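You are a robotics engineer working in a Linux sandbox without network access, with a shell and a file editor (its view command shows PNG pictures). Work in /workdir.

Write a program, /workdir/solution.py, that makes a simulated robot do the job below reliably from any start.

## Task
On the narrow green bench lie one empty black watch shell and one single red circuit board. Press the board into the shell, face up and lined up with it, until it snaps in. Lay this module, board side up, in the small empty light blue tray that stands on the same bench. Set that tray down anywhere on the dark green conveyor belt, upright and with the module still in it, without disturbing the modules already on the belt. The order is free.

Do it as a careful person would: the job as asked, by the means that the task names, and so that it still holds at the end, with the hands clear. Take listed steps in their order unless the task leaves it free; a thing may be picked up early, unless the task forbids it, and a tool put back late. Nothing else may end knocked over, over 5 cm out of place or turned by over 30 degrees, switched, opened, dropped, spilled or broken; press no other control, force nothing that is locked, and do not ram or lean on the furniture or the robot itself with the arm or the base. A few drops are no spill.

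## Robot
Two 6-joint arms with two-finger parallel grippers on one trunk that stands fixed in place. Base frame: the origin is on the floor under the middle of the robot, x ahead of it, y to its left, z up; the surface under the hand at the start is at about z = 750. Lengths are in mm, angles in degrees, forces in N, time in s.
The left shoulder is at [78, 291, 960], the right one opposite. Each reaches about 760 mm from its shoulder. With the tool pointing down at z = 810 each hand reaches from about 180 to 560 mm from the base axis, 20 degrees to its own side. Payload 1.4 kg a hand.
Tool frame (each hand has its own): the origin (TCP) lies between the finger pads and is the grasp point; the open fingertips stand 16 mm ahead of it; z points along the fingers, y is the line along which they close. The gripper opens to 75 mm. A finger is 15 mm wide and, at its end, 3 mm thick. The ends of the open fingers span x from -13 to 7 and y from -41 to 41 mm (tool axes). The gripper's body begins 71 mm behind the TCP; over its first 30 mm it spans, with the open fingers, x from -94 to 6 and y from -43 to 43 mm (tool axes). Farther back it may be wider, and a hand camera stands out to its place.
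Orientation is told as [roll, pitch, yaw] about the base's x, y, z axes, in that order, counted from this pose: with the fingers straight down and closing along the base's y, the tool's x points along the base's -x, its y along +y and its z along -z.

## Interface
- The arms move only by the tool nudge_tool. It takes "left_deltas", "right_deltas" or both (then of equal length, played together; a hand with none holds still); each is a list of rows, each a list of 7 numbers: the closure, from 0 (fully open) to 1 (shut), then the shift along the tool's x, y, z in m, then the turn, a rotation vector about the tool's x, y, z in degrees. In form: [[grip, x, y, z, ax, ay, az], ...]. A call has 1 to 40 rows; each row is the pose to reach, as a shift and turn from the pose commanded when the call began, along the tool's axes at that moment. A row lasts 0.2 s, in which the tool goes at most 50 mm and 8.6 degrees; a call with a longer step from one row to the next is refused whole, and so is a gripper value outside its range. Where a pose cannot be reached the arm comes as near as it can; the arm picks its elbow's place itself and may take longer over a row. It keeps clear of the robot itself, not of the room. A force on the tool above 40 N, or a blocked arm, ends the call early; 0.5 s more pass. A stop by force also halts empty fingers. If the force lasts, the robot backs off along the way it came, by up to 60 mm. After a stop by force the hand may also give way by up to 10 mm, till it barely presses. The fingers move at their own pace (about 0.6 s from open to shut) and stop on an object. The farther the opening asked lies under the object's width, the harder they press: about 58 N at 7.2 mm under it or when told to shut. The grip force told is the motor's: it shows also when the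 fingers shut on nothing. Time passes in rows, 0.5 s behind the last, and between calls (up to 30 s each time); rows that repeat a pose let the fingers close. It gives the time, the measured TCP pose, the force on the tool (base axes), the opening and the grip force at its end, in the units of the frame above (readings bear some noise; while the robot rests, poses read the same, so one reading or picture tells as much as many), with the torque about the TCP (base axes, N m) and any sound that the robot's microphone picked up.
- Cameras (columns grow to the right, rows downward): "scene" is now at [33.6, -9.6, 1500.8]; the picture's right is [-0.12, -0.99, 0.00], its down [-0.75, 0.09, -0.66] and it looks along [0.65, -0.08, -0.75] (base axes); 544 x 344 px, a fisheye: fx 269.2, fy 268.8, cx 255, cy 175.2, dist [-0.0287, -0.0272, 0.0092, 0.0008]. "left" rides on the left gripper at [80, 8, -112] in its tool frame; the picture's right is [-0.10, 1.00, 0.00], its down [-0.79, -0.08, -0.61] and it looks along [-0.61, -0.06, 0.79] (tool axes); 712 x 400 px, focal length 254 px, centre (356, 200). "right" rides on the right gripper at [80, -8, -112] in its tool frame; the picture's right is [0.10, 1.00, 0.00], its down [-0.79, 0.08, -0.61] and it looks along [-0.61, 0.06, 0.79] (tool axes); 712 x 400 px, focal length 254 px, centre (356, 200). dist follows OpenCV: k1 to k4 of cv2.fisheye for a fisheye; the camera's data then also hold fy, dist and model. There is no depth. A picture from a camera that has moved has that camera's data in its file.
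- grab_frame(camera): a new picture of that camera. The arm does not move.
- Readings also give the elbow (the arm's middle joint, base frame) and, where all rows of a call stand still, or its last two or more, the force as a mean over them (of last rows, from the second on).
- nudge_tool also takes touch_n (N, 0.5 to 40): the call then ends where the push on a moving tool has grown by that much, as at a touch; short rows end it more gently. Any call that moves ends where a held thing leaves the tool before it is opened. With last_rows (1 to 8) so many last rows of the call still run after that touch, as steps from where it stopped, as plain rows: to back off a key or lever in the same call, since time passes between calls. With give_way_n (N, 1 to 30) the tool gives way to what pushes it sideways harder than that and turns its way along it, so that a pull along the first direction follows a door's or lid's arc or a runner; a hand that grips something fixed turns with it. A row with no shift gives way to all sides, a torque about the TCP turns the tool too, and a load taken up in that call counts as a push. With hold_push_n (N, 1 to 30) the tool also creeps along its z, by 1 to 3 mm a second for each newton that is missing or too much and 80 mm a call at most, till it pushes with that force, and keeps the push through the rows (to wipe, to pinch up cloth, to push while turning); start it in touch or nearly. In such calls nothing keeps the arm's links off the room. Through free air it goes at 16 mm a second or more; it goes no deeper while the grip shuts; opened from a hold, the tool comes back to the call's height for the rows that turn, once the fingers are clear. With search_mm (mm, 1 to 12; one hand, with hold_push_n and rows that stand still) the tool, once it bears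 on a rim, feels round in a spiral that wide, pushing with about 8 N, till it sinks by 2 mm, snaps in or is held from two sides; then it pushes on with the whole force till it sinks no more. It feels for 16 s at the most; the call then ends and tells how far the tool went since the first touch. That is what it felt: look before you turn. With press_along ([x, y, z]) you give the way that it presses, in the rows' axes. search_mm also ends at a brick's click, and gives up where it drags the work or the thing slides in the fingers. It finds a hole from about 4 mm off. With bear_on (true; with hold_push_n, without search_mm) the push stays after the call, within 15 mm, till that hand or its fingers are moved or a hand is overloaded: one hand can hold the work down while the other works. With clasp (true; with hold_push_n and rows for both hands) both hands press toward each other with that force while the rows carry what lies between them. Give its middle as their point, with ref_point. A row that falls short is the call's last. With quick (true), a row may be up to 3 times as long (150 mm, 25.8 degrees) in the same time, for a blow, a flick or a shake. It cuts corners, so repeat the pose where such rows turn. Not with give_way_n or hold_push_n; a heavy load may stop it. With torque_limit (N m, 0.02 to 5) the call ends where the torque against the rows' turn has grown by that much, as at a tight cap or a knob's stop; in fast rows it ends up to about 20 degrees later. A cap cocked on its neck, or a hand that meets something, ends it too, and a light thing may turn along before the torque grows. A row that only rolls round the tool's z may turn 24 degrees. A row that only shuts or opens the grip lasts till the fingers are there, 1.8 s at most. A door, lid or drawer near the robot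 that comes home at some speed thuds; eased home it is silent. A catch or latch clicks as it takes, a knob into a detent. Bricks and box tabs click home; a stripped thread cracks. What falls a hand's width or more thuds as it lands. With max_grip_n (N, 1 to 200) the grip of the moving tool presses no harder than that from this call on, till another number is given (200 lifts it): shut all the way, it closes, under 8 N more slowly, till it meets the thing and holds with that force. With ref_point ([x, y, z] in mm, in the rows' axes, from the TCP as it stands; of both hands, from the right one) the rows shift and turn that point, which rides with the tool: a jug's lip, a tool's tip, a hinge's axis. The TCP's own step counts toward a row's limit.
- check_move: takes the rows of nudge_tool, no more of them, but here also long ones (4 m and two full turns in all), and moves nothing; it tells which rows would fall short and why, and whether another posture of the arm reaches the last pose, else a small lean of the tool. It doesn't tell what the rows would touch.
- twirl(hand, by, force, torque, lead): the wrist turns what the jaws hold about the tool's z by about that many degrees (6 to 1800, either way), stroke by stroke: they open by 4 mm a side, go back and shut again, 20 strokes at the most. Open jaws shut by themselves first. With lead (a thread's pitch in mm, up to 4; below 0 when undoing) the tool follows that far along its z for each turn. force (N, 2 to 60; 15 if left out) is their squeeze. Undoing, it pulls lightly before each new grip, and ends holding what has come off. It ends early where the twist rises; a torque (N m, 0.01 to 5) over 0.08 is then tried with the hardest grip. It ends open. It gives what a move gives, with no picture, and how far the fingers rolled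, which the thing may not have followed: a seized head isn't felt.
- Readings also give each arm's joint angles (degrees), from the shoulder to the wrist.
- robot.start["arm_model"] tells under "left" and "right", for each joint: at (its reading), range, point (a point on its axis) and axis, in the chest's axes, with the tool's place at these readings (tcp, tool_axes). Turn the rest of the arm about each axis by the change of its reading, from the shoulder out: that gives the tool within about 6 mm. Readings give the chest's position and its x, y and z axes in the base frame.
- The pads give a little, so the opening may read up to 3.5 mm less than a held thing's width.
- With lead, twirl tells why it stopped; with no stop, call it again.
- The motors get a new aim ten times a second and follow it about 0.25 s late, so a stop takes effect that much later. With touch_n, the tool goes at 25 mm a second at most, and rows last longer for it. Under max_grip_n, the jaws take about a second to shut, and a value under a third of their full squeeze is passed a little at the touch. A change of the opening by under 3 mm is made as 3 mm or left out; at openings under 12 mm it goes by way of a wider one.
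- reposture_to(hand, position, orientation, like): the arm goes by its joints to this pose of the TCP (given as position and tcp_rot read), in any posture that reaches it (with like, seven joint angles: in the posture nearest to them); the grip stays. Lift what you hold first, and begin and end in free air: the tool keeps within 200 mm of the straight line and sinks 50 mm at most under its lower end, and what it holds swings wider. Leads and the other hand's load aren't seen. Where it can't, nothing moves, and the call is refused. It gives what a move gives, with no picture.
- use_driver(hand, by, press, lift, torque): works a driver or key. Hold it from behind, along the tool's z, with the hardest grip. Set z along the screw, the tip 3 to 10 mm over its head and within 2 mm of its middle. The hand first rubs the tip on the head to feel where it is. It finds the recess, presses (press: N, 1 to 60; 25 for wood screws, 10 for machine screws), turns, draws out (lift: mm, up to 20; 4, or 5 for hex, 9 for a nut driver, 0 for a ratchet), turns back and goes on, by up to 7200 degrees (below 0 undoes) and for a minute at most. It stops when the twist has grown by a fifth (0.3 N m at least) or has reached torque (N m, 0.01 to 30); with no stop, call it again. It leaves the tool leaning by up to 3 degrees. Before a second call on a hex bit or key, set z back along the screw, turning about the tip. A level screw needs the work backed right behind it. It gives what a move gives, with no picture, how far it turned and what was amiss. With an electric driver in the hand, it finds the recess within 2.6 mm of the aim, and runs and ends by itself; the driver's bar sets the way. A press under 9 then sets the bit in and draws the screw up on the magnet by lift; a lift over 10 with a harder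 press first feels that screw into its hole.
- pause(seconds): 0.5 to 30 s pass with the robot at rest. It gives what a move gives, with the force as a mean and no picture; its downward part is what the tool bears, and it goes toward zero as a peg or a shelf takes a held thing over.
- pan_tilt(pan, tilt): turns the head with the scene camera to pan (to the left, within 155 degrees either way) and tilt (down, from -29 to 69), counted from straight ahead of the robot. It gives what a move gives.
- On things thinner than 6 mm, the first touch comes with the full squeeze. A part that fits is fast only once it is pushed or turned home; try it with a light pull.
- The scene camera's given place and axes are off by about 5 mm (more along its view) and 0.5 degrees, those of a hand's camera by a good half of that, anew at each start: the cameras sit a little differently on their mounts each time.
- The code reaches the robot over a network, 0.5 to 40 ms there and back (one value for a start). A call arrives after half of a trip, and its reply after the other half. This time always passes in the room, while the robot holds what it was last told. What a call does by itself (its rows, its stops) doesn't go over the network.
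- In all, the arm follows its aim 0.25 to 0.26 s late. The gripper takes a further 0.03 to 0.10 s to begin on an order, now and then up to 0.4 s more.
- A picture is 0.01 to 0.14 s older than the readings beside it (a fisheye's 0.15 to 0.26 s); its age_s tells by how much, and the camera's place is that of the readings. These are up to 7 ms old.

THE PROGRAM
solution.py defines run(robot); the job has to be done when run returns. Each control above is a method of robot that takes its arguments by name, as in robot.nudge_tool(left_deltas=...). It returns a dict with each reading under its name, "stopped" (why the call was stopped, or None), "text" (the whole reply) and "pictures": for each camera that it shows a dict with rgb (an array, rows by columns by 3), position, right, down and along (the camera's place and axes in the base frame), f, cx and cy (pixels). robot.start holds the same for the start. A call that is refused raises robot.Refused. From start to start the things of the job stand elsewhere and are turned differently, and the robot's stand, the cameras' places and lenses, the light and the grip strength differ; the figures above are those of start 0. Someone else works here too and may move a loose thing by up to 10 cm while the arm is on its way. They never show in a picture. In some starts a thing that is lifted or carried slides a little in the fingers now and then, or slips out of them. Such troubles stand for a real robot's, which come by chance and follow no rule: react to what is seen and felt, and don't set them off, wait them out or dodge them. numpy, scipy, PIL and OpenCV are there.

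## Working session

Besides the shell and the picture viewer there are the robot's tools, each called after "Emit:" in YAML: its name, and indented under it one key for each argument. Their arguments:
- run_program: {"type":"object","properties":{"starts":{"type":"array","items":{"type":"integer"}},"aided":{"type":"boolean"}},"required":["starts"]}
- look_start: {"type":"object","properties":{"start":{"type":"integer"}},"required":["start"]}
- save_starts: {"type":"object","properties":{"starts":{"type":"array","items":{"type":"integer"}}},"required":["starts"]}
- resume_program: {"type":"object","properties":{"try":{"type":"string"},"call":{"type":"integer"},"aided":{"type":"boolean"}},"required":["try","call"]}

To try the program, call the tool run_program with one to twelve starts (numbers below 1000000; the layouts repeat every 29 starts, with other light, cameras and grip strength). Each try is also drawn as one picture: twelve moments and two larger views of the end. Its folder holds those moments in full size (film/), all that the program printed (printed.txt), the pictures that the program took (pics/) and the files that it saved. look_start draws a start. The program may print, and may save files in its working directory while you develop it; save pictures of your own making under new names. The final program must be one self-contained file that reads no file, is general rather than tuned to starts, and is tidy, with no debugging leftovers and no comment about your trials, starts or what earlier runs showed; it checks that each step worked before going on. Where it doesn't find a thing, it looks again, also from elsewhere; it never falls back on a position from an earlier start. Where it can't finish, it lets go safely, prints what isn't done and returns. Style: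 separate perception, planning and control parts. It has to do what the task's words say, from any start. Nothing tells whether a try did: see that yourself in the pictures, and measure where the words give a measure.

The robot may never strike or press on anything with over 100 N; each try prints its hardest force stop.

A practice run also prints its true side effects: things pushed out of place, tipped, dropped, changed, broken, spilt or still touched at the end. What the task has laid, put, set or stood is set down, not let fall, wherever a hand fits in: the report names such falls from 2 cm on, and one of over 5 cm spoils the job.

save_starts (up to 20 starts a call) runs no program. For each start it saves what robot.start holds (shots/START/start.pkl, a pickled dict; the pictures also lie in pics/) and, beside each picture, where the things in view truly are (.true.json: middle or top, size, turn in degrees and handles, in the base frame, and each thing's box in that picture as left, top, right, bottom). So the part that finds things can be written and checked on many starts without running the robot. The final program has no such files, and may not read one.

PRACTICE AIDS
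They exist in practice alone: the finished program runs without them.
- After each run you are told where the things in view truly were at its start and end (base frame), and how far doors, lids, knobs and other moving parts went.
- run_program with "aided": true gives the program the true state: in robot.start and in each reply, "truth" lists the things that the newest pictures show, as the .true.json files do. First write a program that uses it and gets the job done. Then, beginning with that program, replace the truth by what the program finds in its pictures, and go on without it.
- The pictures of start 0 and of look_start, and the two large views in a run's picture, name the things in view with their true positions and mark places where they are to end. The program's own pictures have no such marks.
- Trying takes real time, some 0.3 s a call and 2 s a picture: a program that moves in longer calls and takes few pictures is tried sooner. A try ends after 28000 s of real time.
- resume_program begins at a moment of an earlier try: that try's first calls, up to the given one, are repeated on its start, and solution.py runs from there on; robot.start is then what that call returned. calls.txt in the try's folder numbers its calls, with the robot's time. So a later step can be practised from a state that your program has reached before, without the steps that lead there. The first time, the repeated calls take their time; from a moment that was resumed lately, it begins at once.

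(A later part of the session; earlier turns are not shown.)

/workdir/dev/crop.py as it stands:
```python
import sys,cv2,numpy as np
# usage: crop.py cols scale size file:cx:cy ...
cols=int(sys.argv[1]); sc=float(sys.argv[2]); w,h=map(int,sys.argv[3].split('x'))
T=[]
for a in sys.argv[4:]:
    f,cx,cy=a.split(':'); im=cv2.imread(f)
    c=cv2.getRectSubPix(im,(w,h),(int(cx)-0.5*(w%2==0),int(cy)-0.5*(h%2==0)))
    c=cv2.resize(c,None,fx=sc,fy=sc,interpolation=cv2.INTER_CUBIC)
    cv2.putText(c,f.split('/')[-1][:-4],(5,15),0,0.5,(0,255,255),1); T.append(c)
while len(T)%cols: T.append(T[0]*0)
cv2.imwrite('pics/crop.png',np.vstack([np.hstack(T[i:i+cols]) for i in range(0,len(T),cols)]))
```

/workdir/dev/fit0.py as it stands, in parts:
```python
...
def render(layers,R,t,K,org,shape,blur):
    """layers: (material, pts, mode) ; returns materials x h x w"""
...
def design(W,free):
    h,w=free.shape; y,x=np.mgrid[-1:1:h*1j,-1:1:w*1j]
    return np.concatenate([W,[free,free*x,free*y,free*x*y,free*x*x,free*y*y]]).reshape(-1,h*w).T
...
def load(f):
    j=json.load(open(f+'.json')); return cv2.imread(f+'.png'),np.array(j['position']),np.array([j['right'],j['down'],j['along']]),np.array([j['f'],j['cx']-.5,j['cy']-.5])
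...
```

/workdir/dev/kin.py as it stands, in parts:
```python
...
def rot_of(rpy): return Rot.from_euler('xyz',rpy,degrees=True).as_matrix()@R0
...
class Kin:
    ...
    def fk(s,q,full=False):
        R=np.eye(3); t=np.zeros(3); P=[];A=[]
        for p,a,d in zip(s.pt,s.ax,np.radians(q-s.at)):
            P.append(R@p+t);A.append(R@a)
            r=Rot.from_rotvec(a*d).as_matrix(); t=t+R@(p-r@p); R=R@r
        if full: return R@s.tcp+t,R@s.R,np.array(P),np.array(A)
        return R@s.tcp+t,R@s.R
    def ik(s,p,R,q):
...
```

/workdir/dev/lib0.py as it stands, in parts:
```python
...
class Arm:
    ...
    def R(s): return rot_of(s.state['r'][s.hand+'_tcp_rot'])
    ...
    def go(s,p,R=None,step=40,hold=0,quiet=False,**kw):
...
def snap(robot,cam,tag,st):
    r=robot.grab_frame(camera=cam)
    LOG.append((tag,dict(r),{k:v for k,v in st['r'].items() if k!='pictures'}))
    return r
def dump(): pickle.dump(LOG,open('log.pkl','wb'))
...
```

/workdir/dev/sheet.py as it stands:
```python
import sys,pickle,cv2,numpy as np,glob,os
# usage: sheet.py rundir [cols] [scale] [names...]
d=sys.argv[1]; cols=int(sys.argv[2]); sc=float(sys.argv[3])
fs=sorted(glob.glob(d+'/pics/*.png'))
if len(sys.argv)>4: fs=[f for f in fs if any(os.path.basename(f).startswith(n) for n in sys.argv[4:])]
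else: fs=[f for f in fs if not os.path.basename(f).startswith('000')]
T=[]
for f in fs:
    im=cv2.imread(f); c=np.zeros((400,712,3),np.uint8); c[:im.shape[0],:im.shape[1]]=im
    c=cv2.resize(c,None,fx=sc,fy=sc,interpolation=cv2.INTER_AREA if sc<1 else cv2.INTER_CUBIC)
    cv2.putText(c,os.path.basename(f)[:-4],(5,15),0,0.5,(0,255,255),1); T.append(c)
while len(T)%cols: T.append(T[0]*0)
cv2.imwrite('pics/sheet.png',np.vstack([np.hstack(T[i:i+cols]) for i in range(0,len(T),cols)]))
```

View /workdir/pics/crop.png

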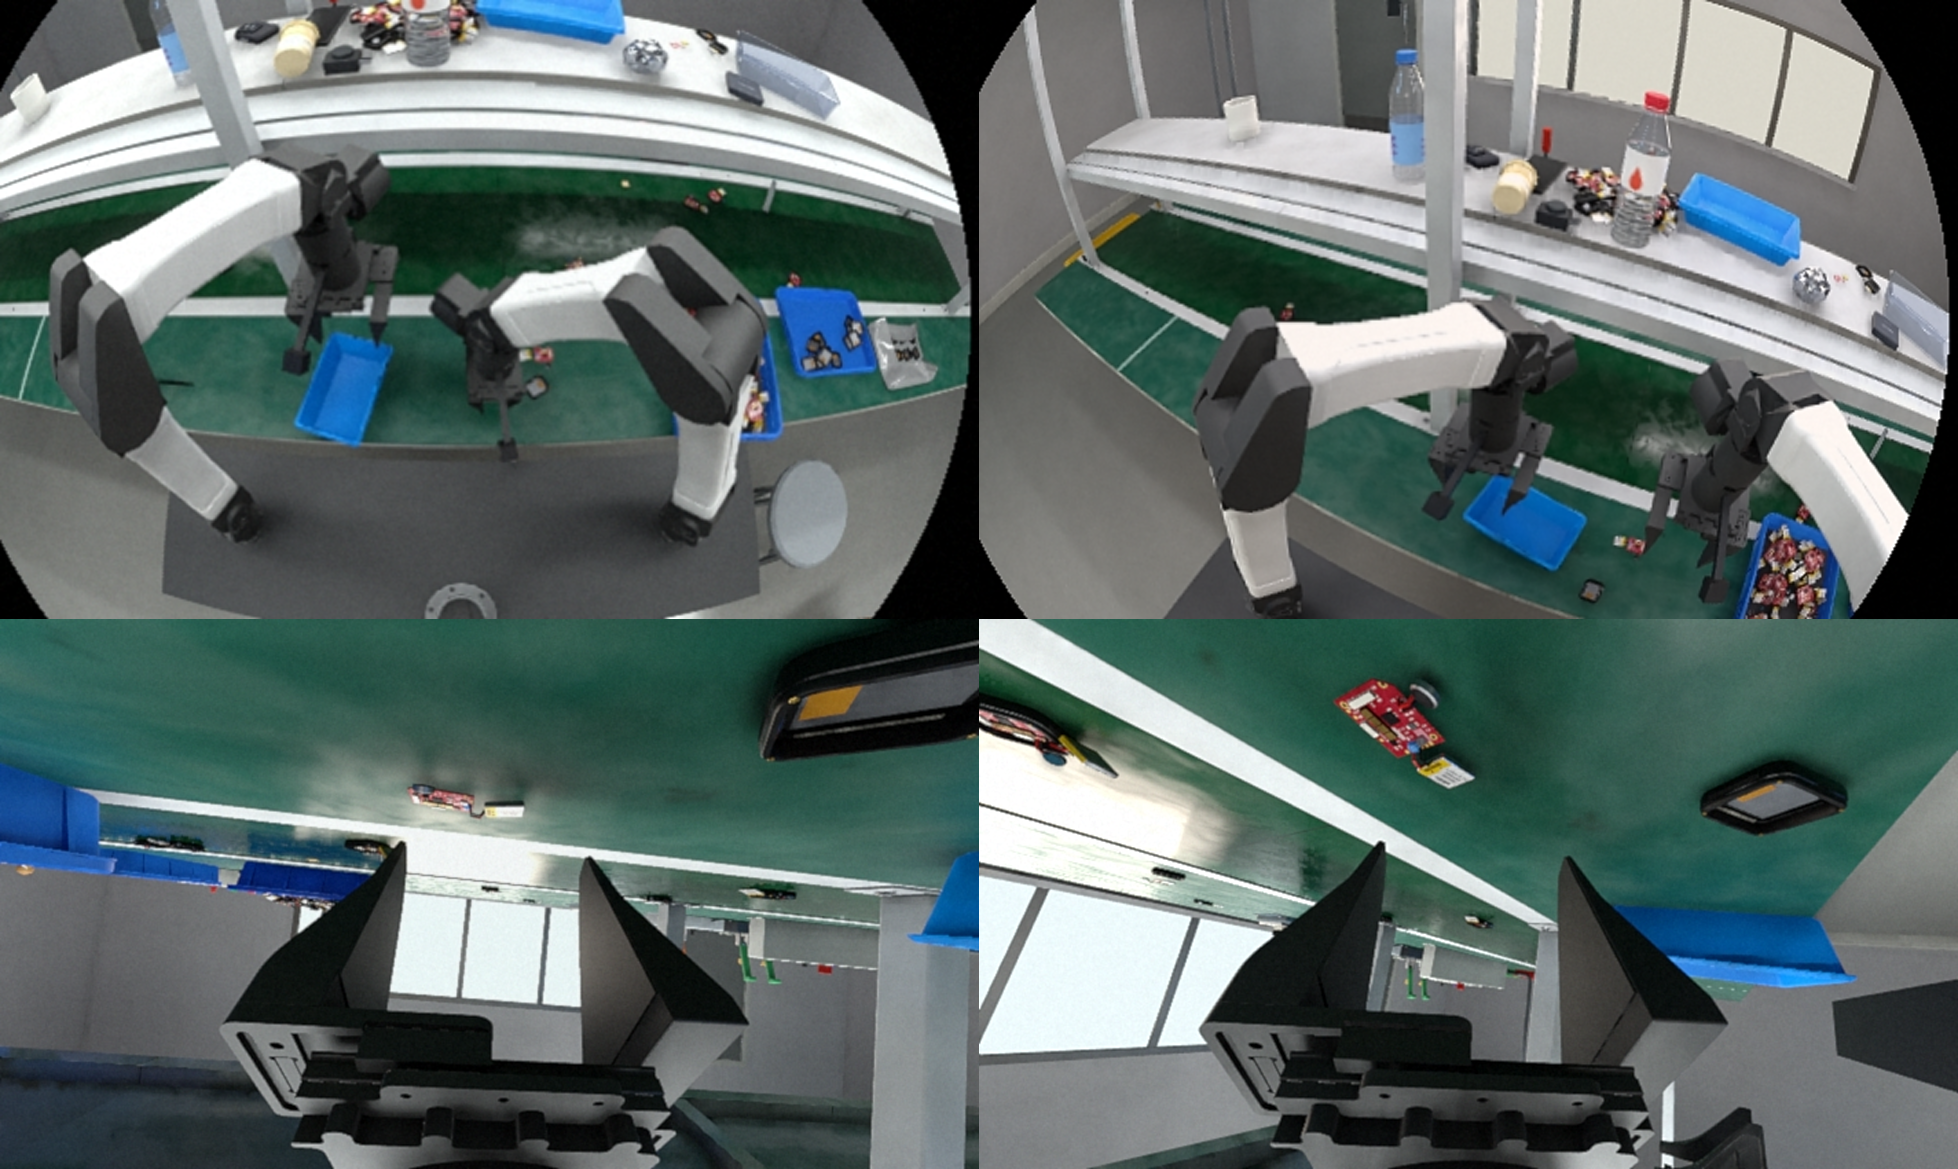

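```bash
cd /workdir; cat dev/lib0.py dev/kin.py > solution.py; cat >> solution.py <<'E'
np.set_printoptions(precision=2,suppress=True,linewidth=200)
def run(robot):
    st={'r':robot.start}
    A=Arm(robot,'right',st); L=Arm(robot,'left',st)
    A.go([330,-200,950],rot_of([0,-30,0]))
    A.go([380,-200,950],rot_of([0,-75,0])); snap(robot,'right','up',st)
    A.go([400,-200,1080],rot_of([0,-70,0])); snap(robot,'right','up',st)
    A.go([400,-200,1200],rot_of([0,-60,0])); snap(robot,'right','up',st)
    A.go([330,-200,950],rot_of([0,-30,0]))
    A.go([330,-260,850],rot_of([0,0,0]))
    L.go([300,100,955],rot_of([0,0,-80]))
    L.go([300,0,960],rot_of([0,-70,-80])); snap(robot,'left','side',st)
    L.go([300,0,1100],rot_of([0,-70,-80])); snap(robot,'left','side',st)
    L.go([300,-60,900],rot_of([0,-50,-80])); snap(robot,'left','side',st)
    dump()
E
```

```text
(no output)
```

Emit:
run_program:
  starts: [12]
  aided: true

```text
start 12: the program ran to its end; ended at 17 s after 16 calls; force stops 0; side effects: none; picture: runs/007_start12/film.png
truly, at the start (base frame, mm): wet-glued watch module middle [349.0, -36.0, 755.0], turned -165.0 degrees; small light blue tray top [300.0, 101.0, 754.0], turned -80.0 degrees; small light blue tray middle [300.0, 101.0, 774.0], turned -80.0 degrees; green conveyor belt middle [666.0, 0.0, 711.0], turned 90.0 degrees; wet-glued red circuit board middle [362.0, -127.0, 754.0], turned 90.0 degrees; red circuit board middle [274.0, -386.0, 792.0], turned 118.0 degrees; red circuit board middle [243.0, -378.0, 779.0], turned 26.0 degrees; red circuit board middle [235.0, -389.0, 786.0], turned 68.0 degrees; red circuit board middle [332.0, -396.0, 782.0], turned 158.0 degrees; red circuit board middle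 [310.0, -397.0, 786.0], turned 84.0 degrees; red circuit board middle [349.0, -413.0, 801.0], turned 38.0 degrees; red circuit board middle [229.0, -404.0, 794.0], turned -158.0 degrees; fitted red circuit board middle [551.0, -208.0, 758.0], turned 125.0 degrees; red circuit board middle [255.0, -420.0, 789.0], turned 23.0 degrees; red circuit board middle [337.0, -418.0, 785.0], turned -24.0 degrees; red circuit board middle [252.0, -412.0, 783.0], turned -45.0 degrees
truly, at the end (base frame, mm): wet-glued watch module middle [349.0, -36.0, 755.0], turned -165.0 degrees; small light blue tray top [300.0, 101.0, 754.0], turned -80.0 degrees; small light blue tray middle [300.0, 101.0, 774.0], turned -80.0 degrees; green conveyor belt middle [666.0, 0.0, 711.0], turned 90.0 degrees; red circuit board middle [332.0, -396.0, 782.0], turned 158.0 degrees; red circuit board middle [310.0, -397.0, 786.0], turned 84.0 degrees; red circuit board middle [274.0, -386.0, 792.0], turned 118.0 degrees; red circuit board middle [243.0, -378.0, 779.0], turned 26.0 degrees; red circuit board middle [349.0, -413.0, 801.0], turned 38.0 degrees; wet-glued red circuit board middle [362.0, -127.0, 754.0], turned 90.0 degrees; red circuit board middle [235.0, -389.0, 786.0], turned 68.0 degrees; red circuit board middle [337.0, -418.0, 785.0], turned -24.0 degrees; red circuit board middle [392.0, -410.0, 782.0], turned 144.0 degrees; red circuit board middle [255.0, -420.0, 789.0], turned 23.0 degrees; red circuit board middle [340.0, -442.0, 782.0], turned 17.0 degrees; red circuit board middle [253.0, -426.0, 786.0], turned -60.0 degrees
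go right [ 330. -200.  950.] [  0. -30.   0.] -> [329.8, -197.0, 950.4] [0.4, -29.4, 0.1] F [2.1, 3.0, 1.6] gap 74.9 0.0 None t 1.3
go right [ 380. -200.  950.] [  0. -75.   0.] -> [381.3, -198.8, 952.5] [1.9, -74.9, -1.7] F [0.1, -1.5, 4.6] gap 74.9 0.1 None t 3.0
go right [ 400. -200. 1080.] [  0. -70.   0.] -> [399.5, -199.9, 1078.7] [-0.4, -70.3, 0.5] F [-2.3, -3.2, -4.6] gap 74.9 0.1 None t 4.3
go right [ 400. -200. 1200.] [  0. -60.   0.] -> [398.8, -200.5, 1199.4] [-0.1, -60.4, 0.4] F [-3.1, 0.5, -4.4] gap 74.9 0.1 None t 5.5
go right [ 330. -200.  950.] [  0. -30.   0.] -> [330.0, -200.1, 954.0] [-0.3, -30.7, 0.5] F [-0.7, 1.2, 3.0] gap 74.9 0.0 None t 7.4
go right [ 330. -260.  850.] [0. 0. 0.] -> [328.2, -259.7, 851.3] [0.0, -0.2, -0.1] F [-5.3, 1.0, 0.1] gap 74.9 0.0 None t 8.7
go left [300. 100. 955.] [  0.   0. -80.] -> [301.5, 98.8, 955.6] [-0.1, -0.4, -79.4] F [2.1, -1.2, 2.3] gap 74.9 0.1 None t 11.2
go left [300.   0. 960.] [  0. -70. -80.] -> [301.2, -1.3, 963.9] [2.5, -70.3, -82.4] F [-0.7, -1.2, 4.2] gap 74.9 0.1 None t 13.5
go left [ 300.    0. 1100.] [  0. -70. -80.] -> [300.2, -0.6, 1094.2] [0.0, -69.6, -80.3] F [-0.7, 0.7, -4.3] gap 74.9 0.1 None t 14.8
go left [300. -60. 900.] [ -0. -50. -80.] -> [298.7, -58.4, 902.2] [-0.3, -50.3, -79.5] F [-3.6, 5.6, -0.8] gap 74.9 0.0 None t 16.7
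```

```bash
cd /workdir; R=$(ls -d runs/*start12 | tail -1); python3 dev/sheet.py $R 2 1.2
```

```text
(no output)
```

View /workdir/pics/sheet.png

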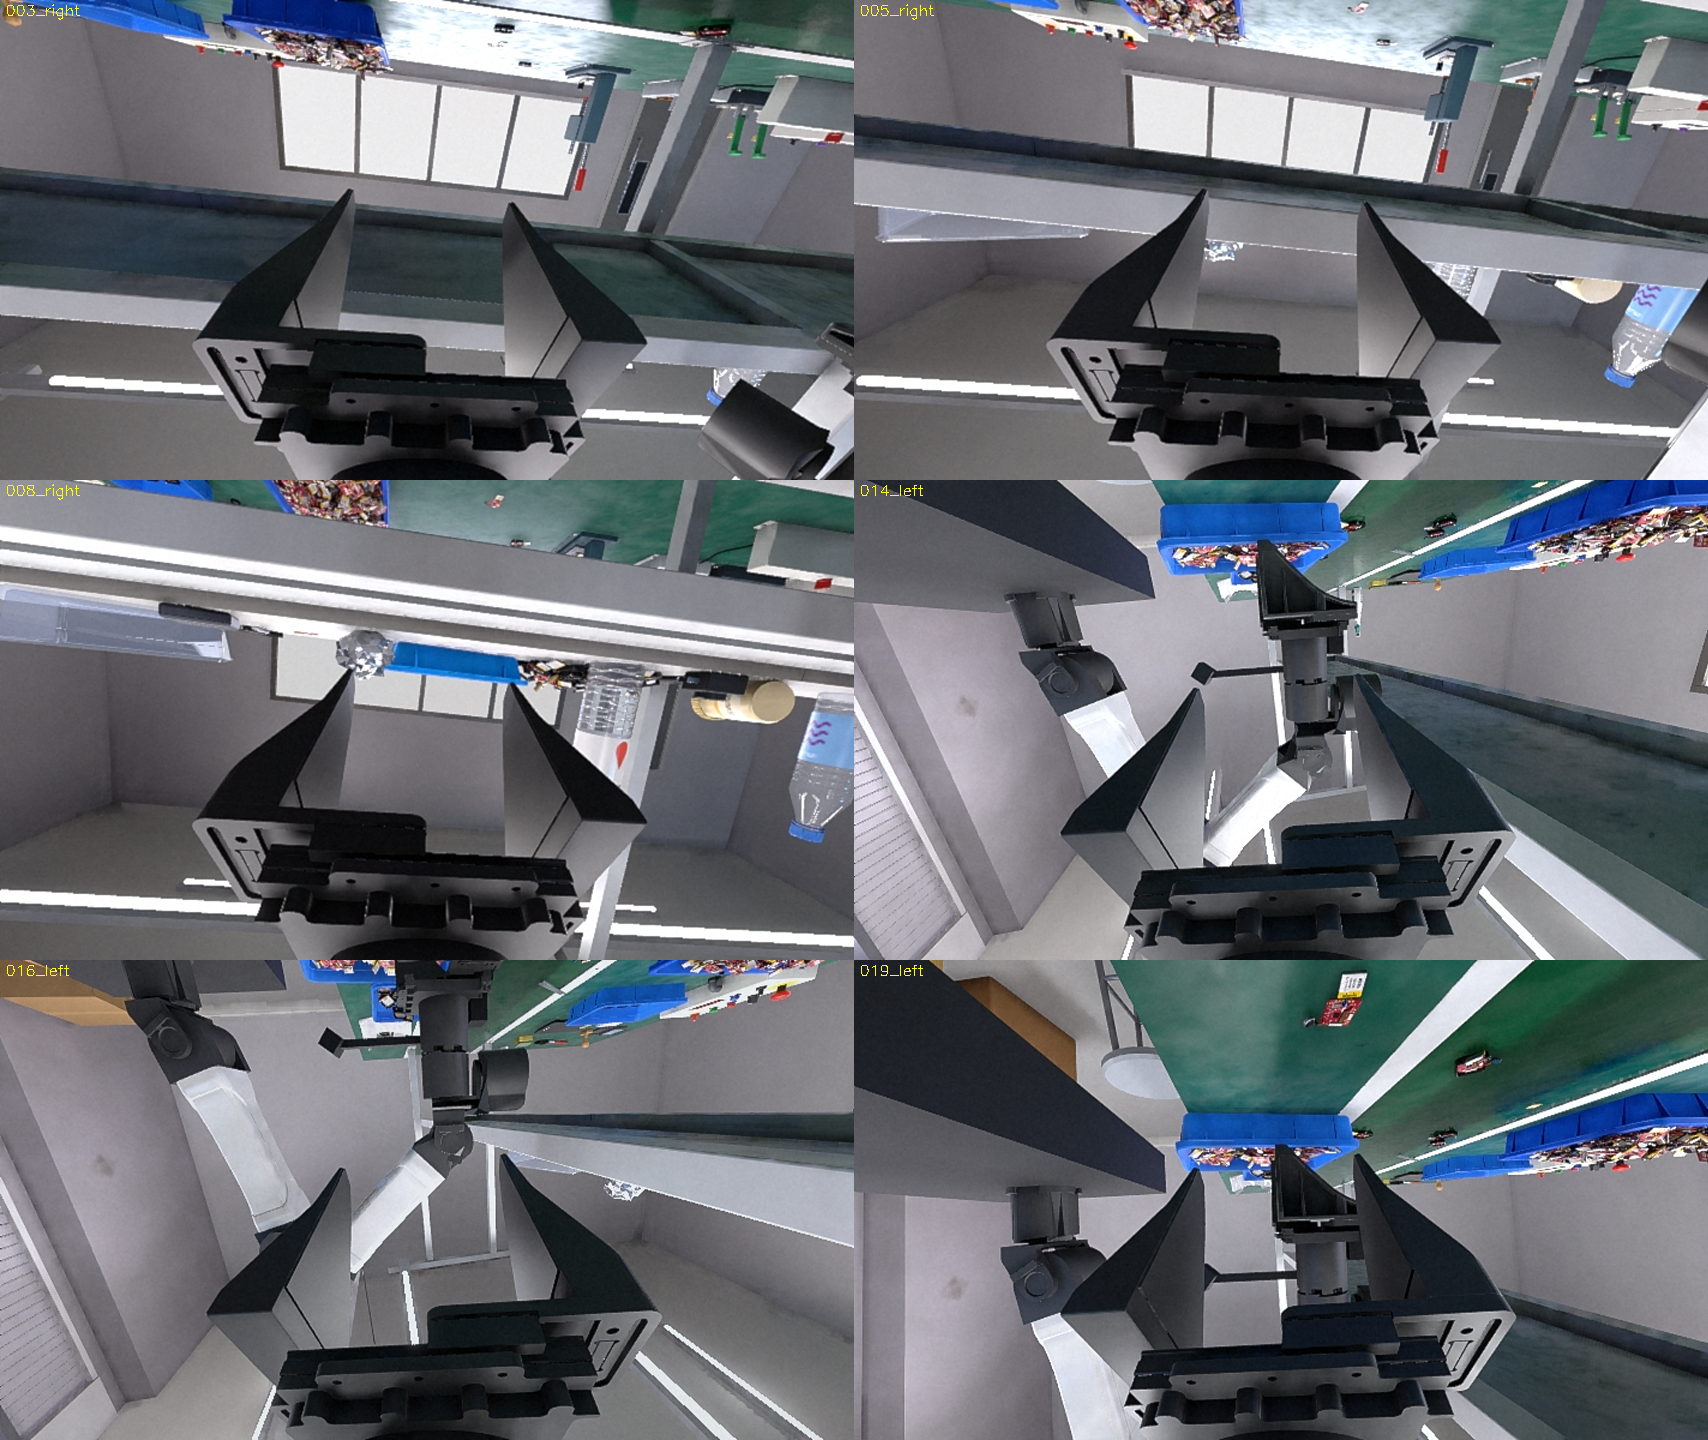

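```bash
cd /workdir; cat > dev/beam.py <<'E'
import sys; sys.path.insert(0,'dev')
from fit0 import *
from kin import *
import pickle
np.set_printoptions(precision=1,suppress=True,linewidth=200)
P='runs/007_start12/pics/'
def ray(f,u,v):
    img,c,Rc,K=load(P+f); d=Rc.T@np.r_[(np.array([u,v])-K[1:])/K[0],1]; return c[[0,2]],d[[0,2]]/np.linalg.norm(d[[0,2]])
def tri(rs):
    A=np.array([[d[1],-d[0]] for c,d in rs]); b=np.array([d[1]*c[0]-d[0]*c[1] for c,d in rs]); x=np.linalg.lstsq(A,b,rcond=None)[0]; return x,A@x-b
for f,u in (('003_right',100),('005_right',100),('008_right',100)):
    img=load(P+f)[0]; g=img[:,u-5:u+5].mean((1,2)); d=np.abs(np.diff(g)); print(f,[(v,int(g[v-1]),int(g[v+2])) for v in range(2,300) if d[v]>10 and d[v]>=d[v-1] and d[v]>d[v+1]])
st=pickle.load(open('shots/12/start.pkl','rb'))
for h,p,r in (('right',[381.9,-108.5,884.3],[.2,.5,-.1]),('left',[393.4,104,922.6],[-.4,.2,-89.5]),('left',[389.7,57.3,907.2],[-2.1,-23.7,-90.2]),('right',[431,-123,793],[0,0,0]),('right',[362.4,-125,863.1],[.6,-.4,0])):
    k=Kin(st['arm_model'][h],np.array(st['chest position'])); q,e=k.ik(np.array(p),rot_of(r),k.at); print(h,q,k.fk(q,True)[2][2:].ravel())
k=Kin(st['arm_model']['right'],np.array(st['chest position'])); q,e=k.ik(np.array([360,-120,860]),rot_of([0,0,0]),k.at); q=q+[-1.1,-0.9,-1.17,-8.02,-2.43,-2.55]; print(k.fk(q)[0],k.fk(q,True)[2][2:].ravel())
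print(tri([ray('003_right',100,247),ray('005_right',100,141),ray('008_right',100,50)]))
print(tri([ray('003_right',100,272),ray('005_right',100,179),ray('008_right',100,82)]))
E
python3 dev/beam.py; P=runs/007_start12/pics; python3 dev/crop.py 2 5 140x160 $P/014_left.png:375:120 $P/019_left.png:390:220
```

```text
003_right [(3, 68, 92), (7, 87, 129), (10, 129, 109), (148, 93, 77), (153, 79, 44), (245, 81, 172), (269, 182, 84)]
005_right [(108, 98, 40), (123, 28, 62), (133, 69, 87), (142, 91, 161), (179, 174, 131), (197, 146, 166), (199, 176, 77)]
008_right [(6, 102, 144), (51, 155, 252), (63, 254, 121), (70, 135, 252), (77, 246, 226), (82, 211, 101), (96, 122, 234), (100, 231, 199), (103, 199, 166), (108, 173, 185), (110, 198, 124), (138, 116, 135), (140, 131, 130), (143, 130, 88)]
right [27.5 34.1 82.1 64.1 89.6 27.6] [ 209.2 -222.6 1178.7  427.7 -108.9 1124.2  462.3  -90.9 1050.   427.  -109.  1014.9]
left [ 35.7  32.4  76.   72.1  89.9 -53.8] [ 191.3  205.8 1182.9  395.5   59.1 1162.8  427.1   36.4 1088.4  394.8   59.6 1053.5]
left [ 32.8  26.3  88.3  54.   69.  -55.7] [ 175.3  225.8 1196.7  383.6   91.7 1149.6  428.5   62.9 1084.9  394.6   69.6 1044.8]
right [23.1 49.  78.  52.9 90.  23.1] [ 261.9 -214.  1133.1  474.9 -123.  1033.3  511.3 -107.5  959.3  475.  -123.   924. ]
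right [26.7 29.1 94.8 55.5 89.6 26.7] [ 192.9 -233.5 1190.6  404.5 -127.1 1103.7  440.5 -109.  1030.1  405.5 -126.4  994.4]
[ 397.8 -102.7  868.3] [ 192.8 -233.9 1190.8  406.8 -126.9 1110.9  453.2 -103.7 1045.   423.3 -117.  1003.4]
(array([ 525.2, 1096.8]), array([  5.9, -10.4,   5.7]))
(array([ 516.4, 1129. ]), array([ 4.4, -7.1,  3.5]))
```

View /workdir/pics/crop.png

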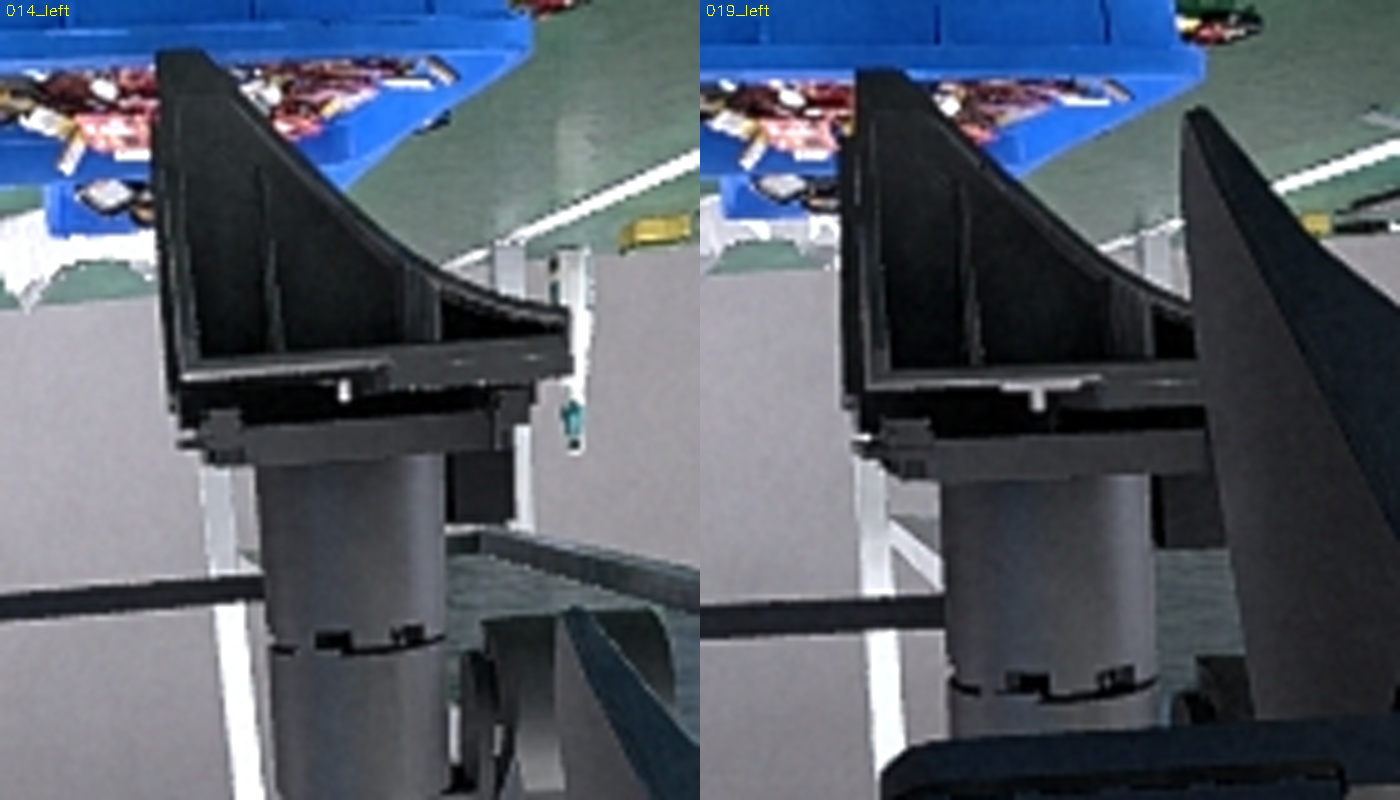

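```bash
cd /workdir
cat > dev/fing.py <<'E'
import sys; sys.path.insert(0,'dev')
from fit0 import *
from kin import *
import pickle
np.set_printoptions(precision=2,suppress=True,linewidth=200)
# mean mount from readings
for h in ('left','right'):
    M=[];C=[]
    for s in range(32):
        st=pickle.load(open(f'shots/{s}/start.pkl','rb')); P=st['pictures'][h]; R=rot_of(st[h+'_tcp_rot'])
        M.append(np.array([P['right'],P['down'],P['along']])@R); C.append(R.T@(P['position']-st[h+'_position']))
    print(h,np.mean(M,0).round(4).tolist(),np.std(M,0).max(),np.mean(C,0),np.std(C,0))
T=[]
for f in ['runs/004_start0/pics/009_right','runs/004_start0/pics/024_right','runs/005_start0/pics/033_right','runs/006_start12/pics/042_right','shots/3/pics/000_left','shots/15/pics/000_left']:
    im=cv2.imread(f+'.png')[150:215,265:455]; im=(255*(im/255.)**.6).astype('u1'); T.append(cv2.resize(im,None,fx=5,fy=5,interpolation=cv2.INTER_CUBIC))
cv2.imwrite('pics/crop.png',np.vstack([np.hstack(T[i:i+2]) for i in (0,2,4)]))
E
python3 dev/fing.py
```

```text
left [[-0.0974, 0.9952, 0.0001], [-0.7869, -0.0769, -0.6122], [-0.6093, -0.0597, 0.7907]] 0.0011764385680603931 [  80.07    7.85 -111.38] [1.24 1.   0.16]
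right [[0.0976, 0.9952, 0.0001], [-0.7869, 0.0773, -0.6122], [-0.6093, 0.0596, 0.7907]] 0.0011174786385421867 [  80.01   -7.85 -111.92] [0.53 0.44 0.13]
```

View /workdir/pics/crop.png

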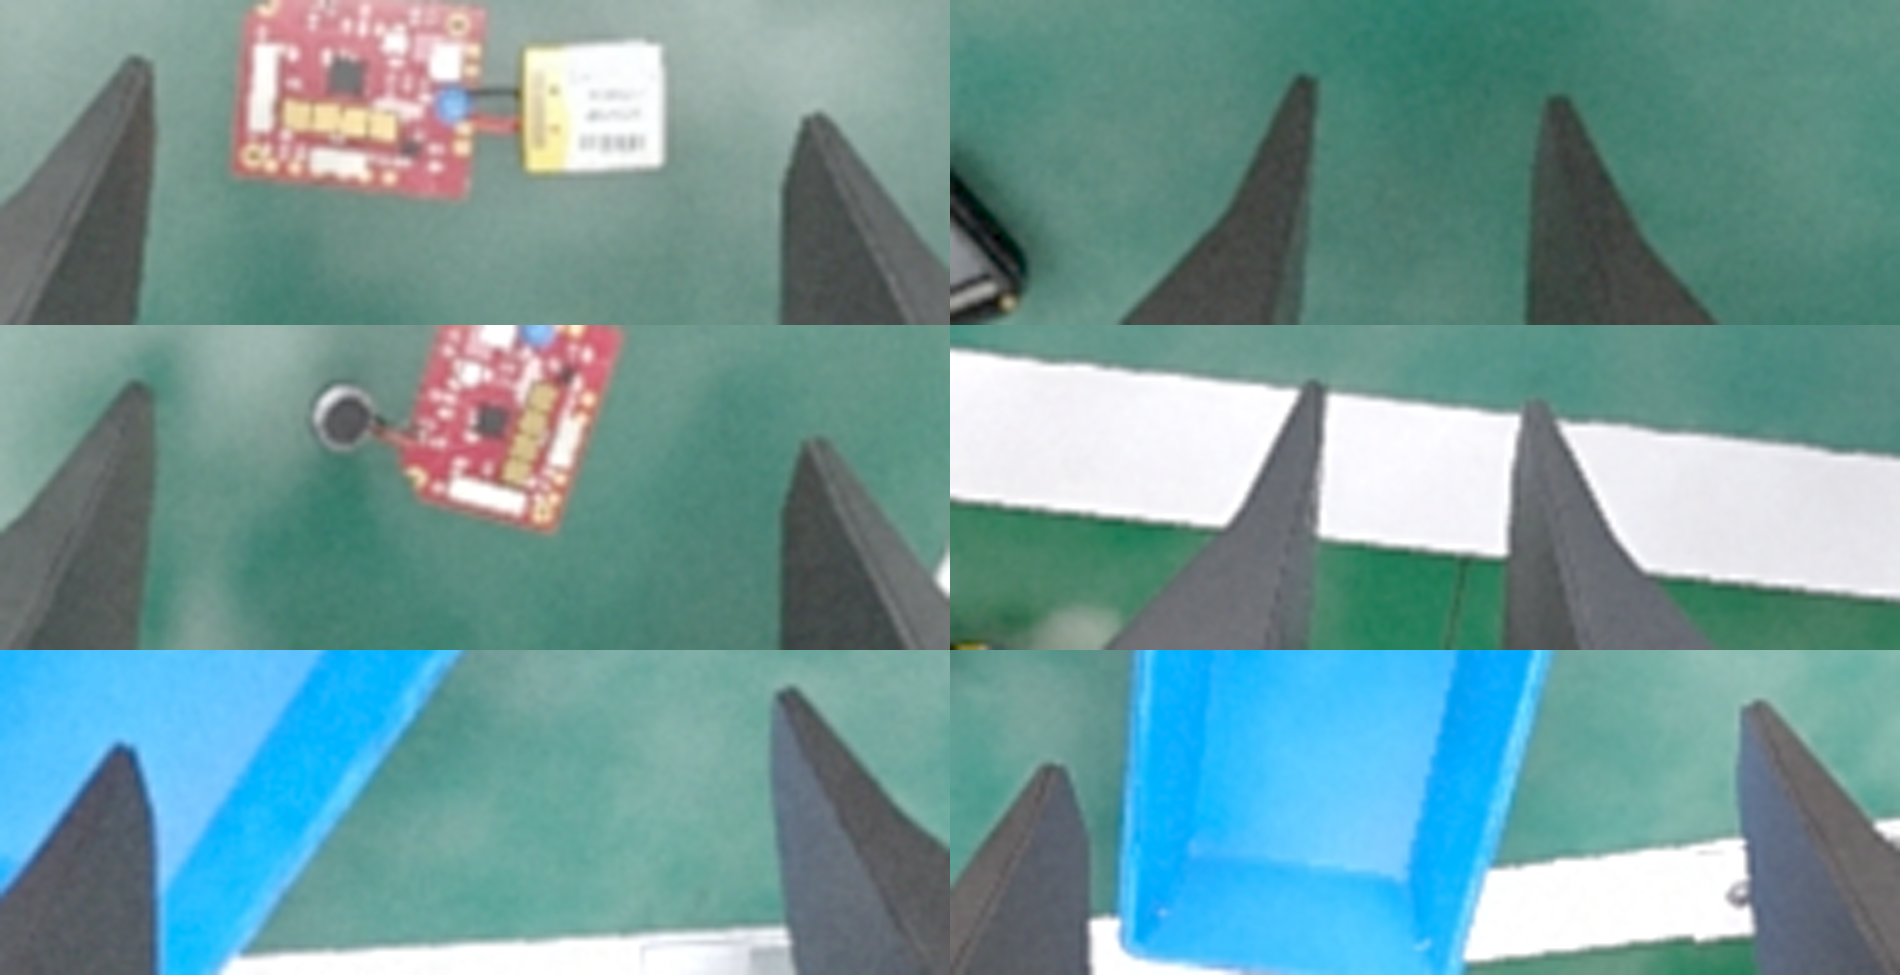

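```bash
cd /workdir; cat > dev/fing2.py <<'E'
import sys; sys.path.insert(0,'dev')
from fit0 import *
from kin import *
import pickle
from scipy.optimize import least_squares
np.set_printoptions(precision=2,suppress=True,linewidth=200)
def mount(h):
    s=1 if h=='right' else -1
    return np.array([[s*.0975,.9952,0],[-.7869,s*.0771,-.6122],[-.6093,s*.0597,.7907]]),np.array([80,-s*7.85,-112.])
FP=dict(xt=7,zt=16,xa=-3,y0=0,t0=2.2,xb=-20,t1=6,x1=7,ya=0,yb=0)
def fingers(p,gap):
    g=type('P',(),p); L=[]
    for s in (-1,1):
        P=np.array([[g.xt,g.y0,g.zt],[g.xt,g.t0,g.zt],[g.xa,g.ya,g.zt],[g.xa,g.t0,g.zt],[g.x1,g.y0,-10],[g.x1,g.t1,-10],[g.xb,g.yb,-10],[g.xb,g.t1,-10]])
        P[:,1]=s*(P[:,1]+gap/2); L.append([(f'f{s}',P)])
    return L
S=[]
for s in range(32):
    st=pickle.load(open(f'shots/{s}/start.pkl','rb'))
    for h in ('left','right'):
        Rm,c=mount(h); S.append((f'{s}{h}',st['pictures'][h]['rgb'],h,st[h+'_finger_gap']))
for f,g in (('004_start0/pics/009',74.9),('004_start0/pics/024',25.8),('005_start0/pics/033',74.9),('004_start0/pics/004',74.9),('005_start0/pics/026',74.9)): S.append((f,cv2.imread(f'runs/{f}_right.png')[...,::-1],'right',g))
K=np.array([253.6,355.5,199.5])
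def resid(p,d,smp,full=False):
    n,img,h,gap=smp; Rm,c=mount(h); out=[]
    for L,L0 in zip(fingers(p,gap),fingers(FP,gap)):
        q=Rm@(L0[0][1][0]-c); uv=np.round(K[0]*q[:2]/q[2]+K[1:]).astype(int); org=uv-[20,12]; shape=(36,40)
        W,free=render(L,Rm,-Rm@(c+d),K,org,shape,.7); A=design(W,free)[:,:4]; y,x=np.mgrid[-1:1:36j,-1:1:40j]; A=np.c_[A,(W[0]*x).ravel(),(W[0]*y).ravel()]
        I=img[org[1]:org[1]+36,org[0]:org[0]+40].reshape(-1,3)*1.; out.append((I-A@np.linalg.lstsq(A,I,rcond=None)[0]).ravel())
    return np.concatenate(out)
p=dict(FP); D={}
for it in range(3):
    good=[]
    for smp in S:
        r=least_squares(lambda d:resid(p,d,smp),D.get(smp[0],np.zeros(3))+1e-3,diff_step=None,loss='soft_l1',f_scale=10,max_nfev=15); D[smp[0]]=r.x
        rms=np.sqrt(np.mean(r.fun**2))
        if rms<7: good.append(smp)
        if it==2 and rms<7: print(smp[0],r.x,round(rms,1))
    keys=['xa','t0','xb','t1','x1']
    r=least_squares(lambda x:np.concatenate([resid({**p,**dict(zip(keys,x))},D[s[0]],s) for s in good]),[p[k] for k in keys],loss='soft_l1',f_scale=10,max_nfev=8)
    p.update(zip(keys,r.x)); print(len(good),{k:round(float(v),2) for k,v in p.items()},np.mean([D[s[0]] for s in good],0),np.std([D[s[0]] for s in good],0))
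E
export OMP_NUM_THREADS=1; time python3 dev/fing2.py
```

```text
14 {'xt': 7.0, 'zt': 16.0, 'xa': -4.56, 'y0': 0.0, 't0': 1.97, 'xb': -26.5, 't1': 6.37, 'x1': 7.42, 'ya': 0.0, 'yb': 0.0} [-0.8  -0.51  2.63] [1.81 1.7  2.84]
16 {'xt': 7.0, 'zt': 16.0, 'xa': -4.57, 'y0': 0.0, 't0': 2.07, 'xb': -28.76, 't1': 6.6, 'x1': 7.17, 'ya': 0.0, 'yb': 0.0} [-0.63 -0.28  2.61] [2.1  1.84 2.57]
1right [-1.59 -1.63  3.34] 5.2
2left [0.64 2.62 0.15] 6.9
7right [-3.81  1.32  3.91] 5.7
11left [-2.73  1.03  3.26] 6.5
11right [-3.22  0.17  2.54] 4.1
13right [ 0.98  0.28 -4.7 ] 3.7
17right [-2.33  1.82  1.41] 5.9
22right [ 1.55 -2.3   1.22] 5.7
25right [-0.67  2.24  6.92] 5.7
26right [1.69 0.29 4.86] 4.2
30right [0.09 1.34 1.59] 4.7
31right [ 4.65 -1.82  4.78] 5.6
004_start0/pics/009 [-0.72 -2.54  2.69] 5.1
004_start0/pics/024 [-2.34 -2.18  5.42] 3.0
004_start0/pics/004 [-0.61 -2.59  2.37] 2.9
005_start0/pics/026 [-0.47 -2.63  2.11] 4.5
16 {'xt': 7.0, 'zt': 16.0, 'xa': -4.52, 'y0': 0.0, 't0': 2.14, 'xb': -28.95, 't1': 6.75, 'x1': 7.05, 'ya': 0.0, 'yb': 0.0} [-0.55 -0.29  2.62] [2.1  1.85 2.54]
real	0m7.326s
user	0m7.229s
sys	0m0.084s
```

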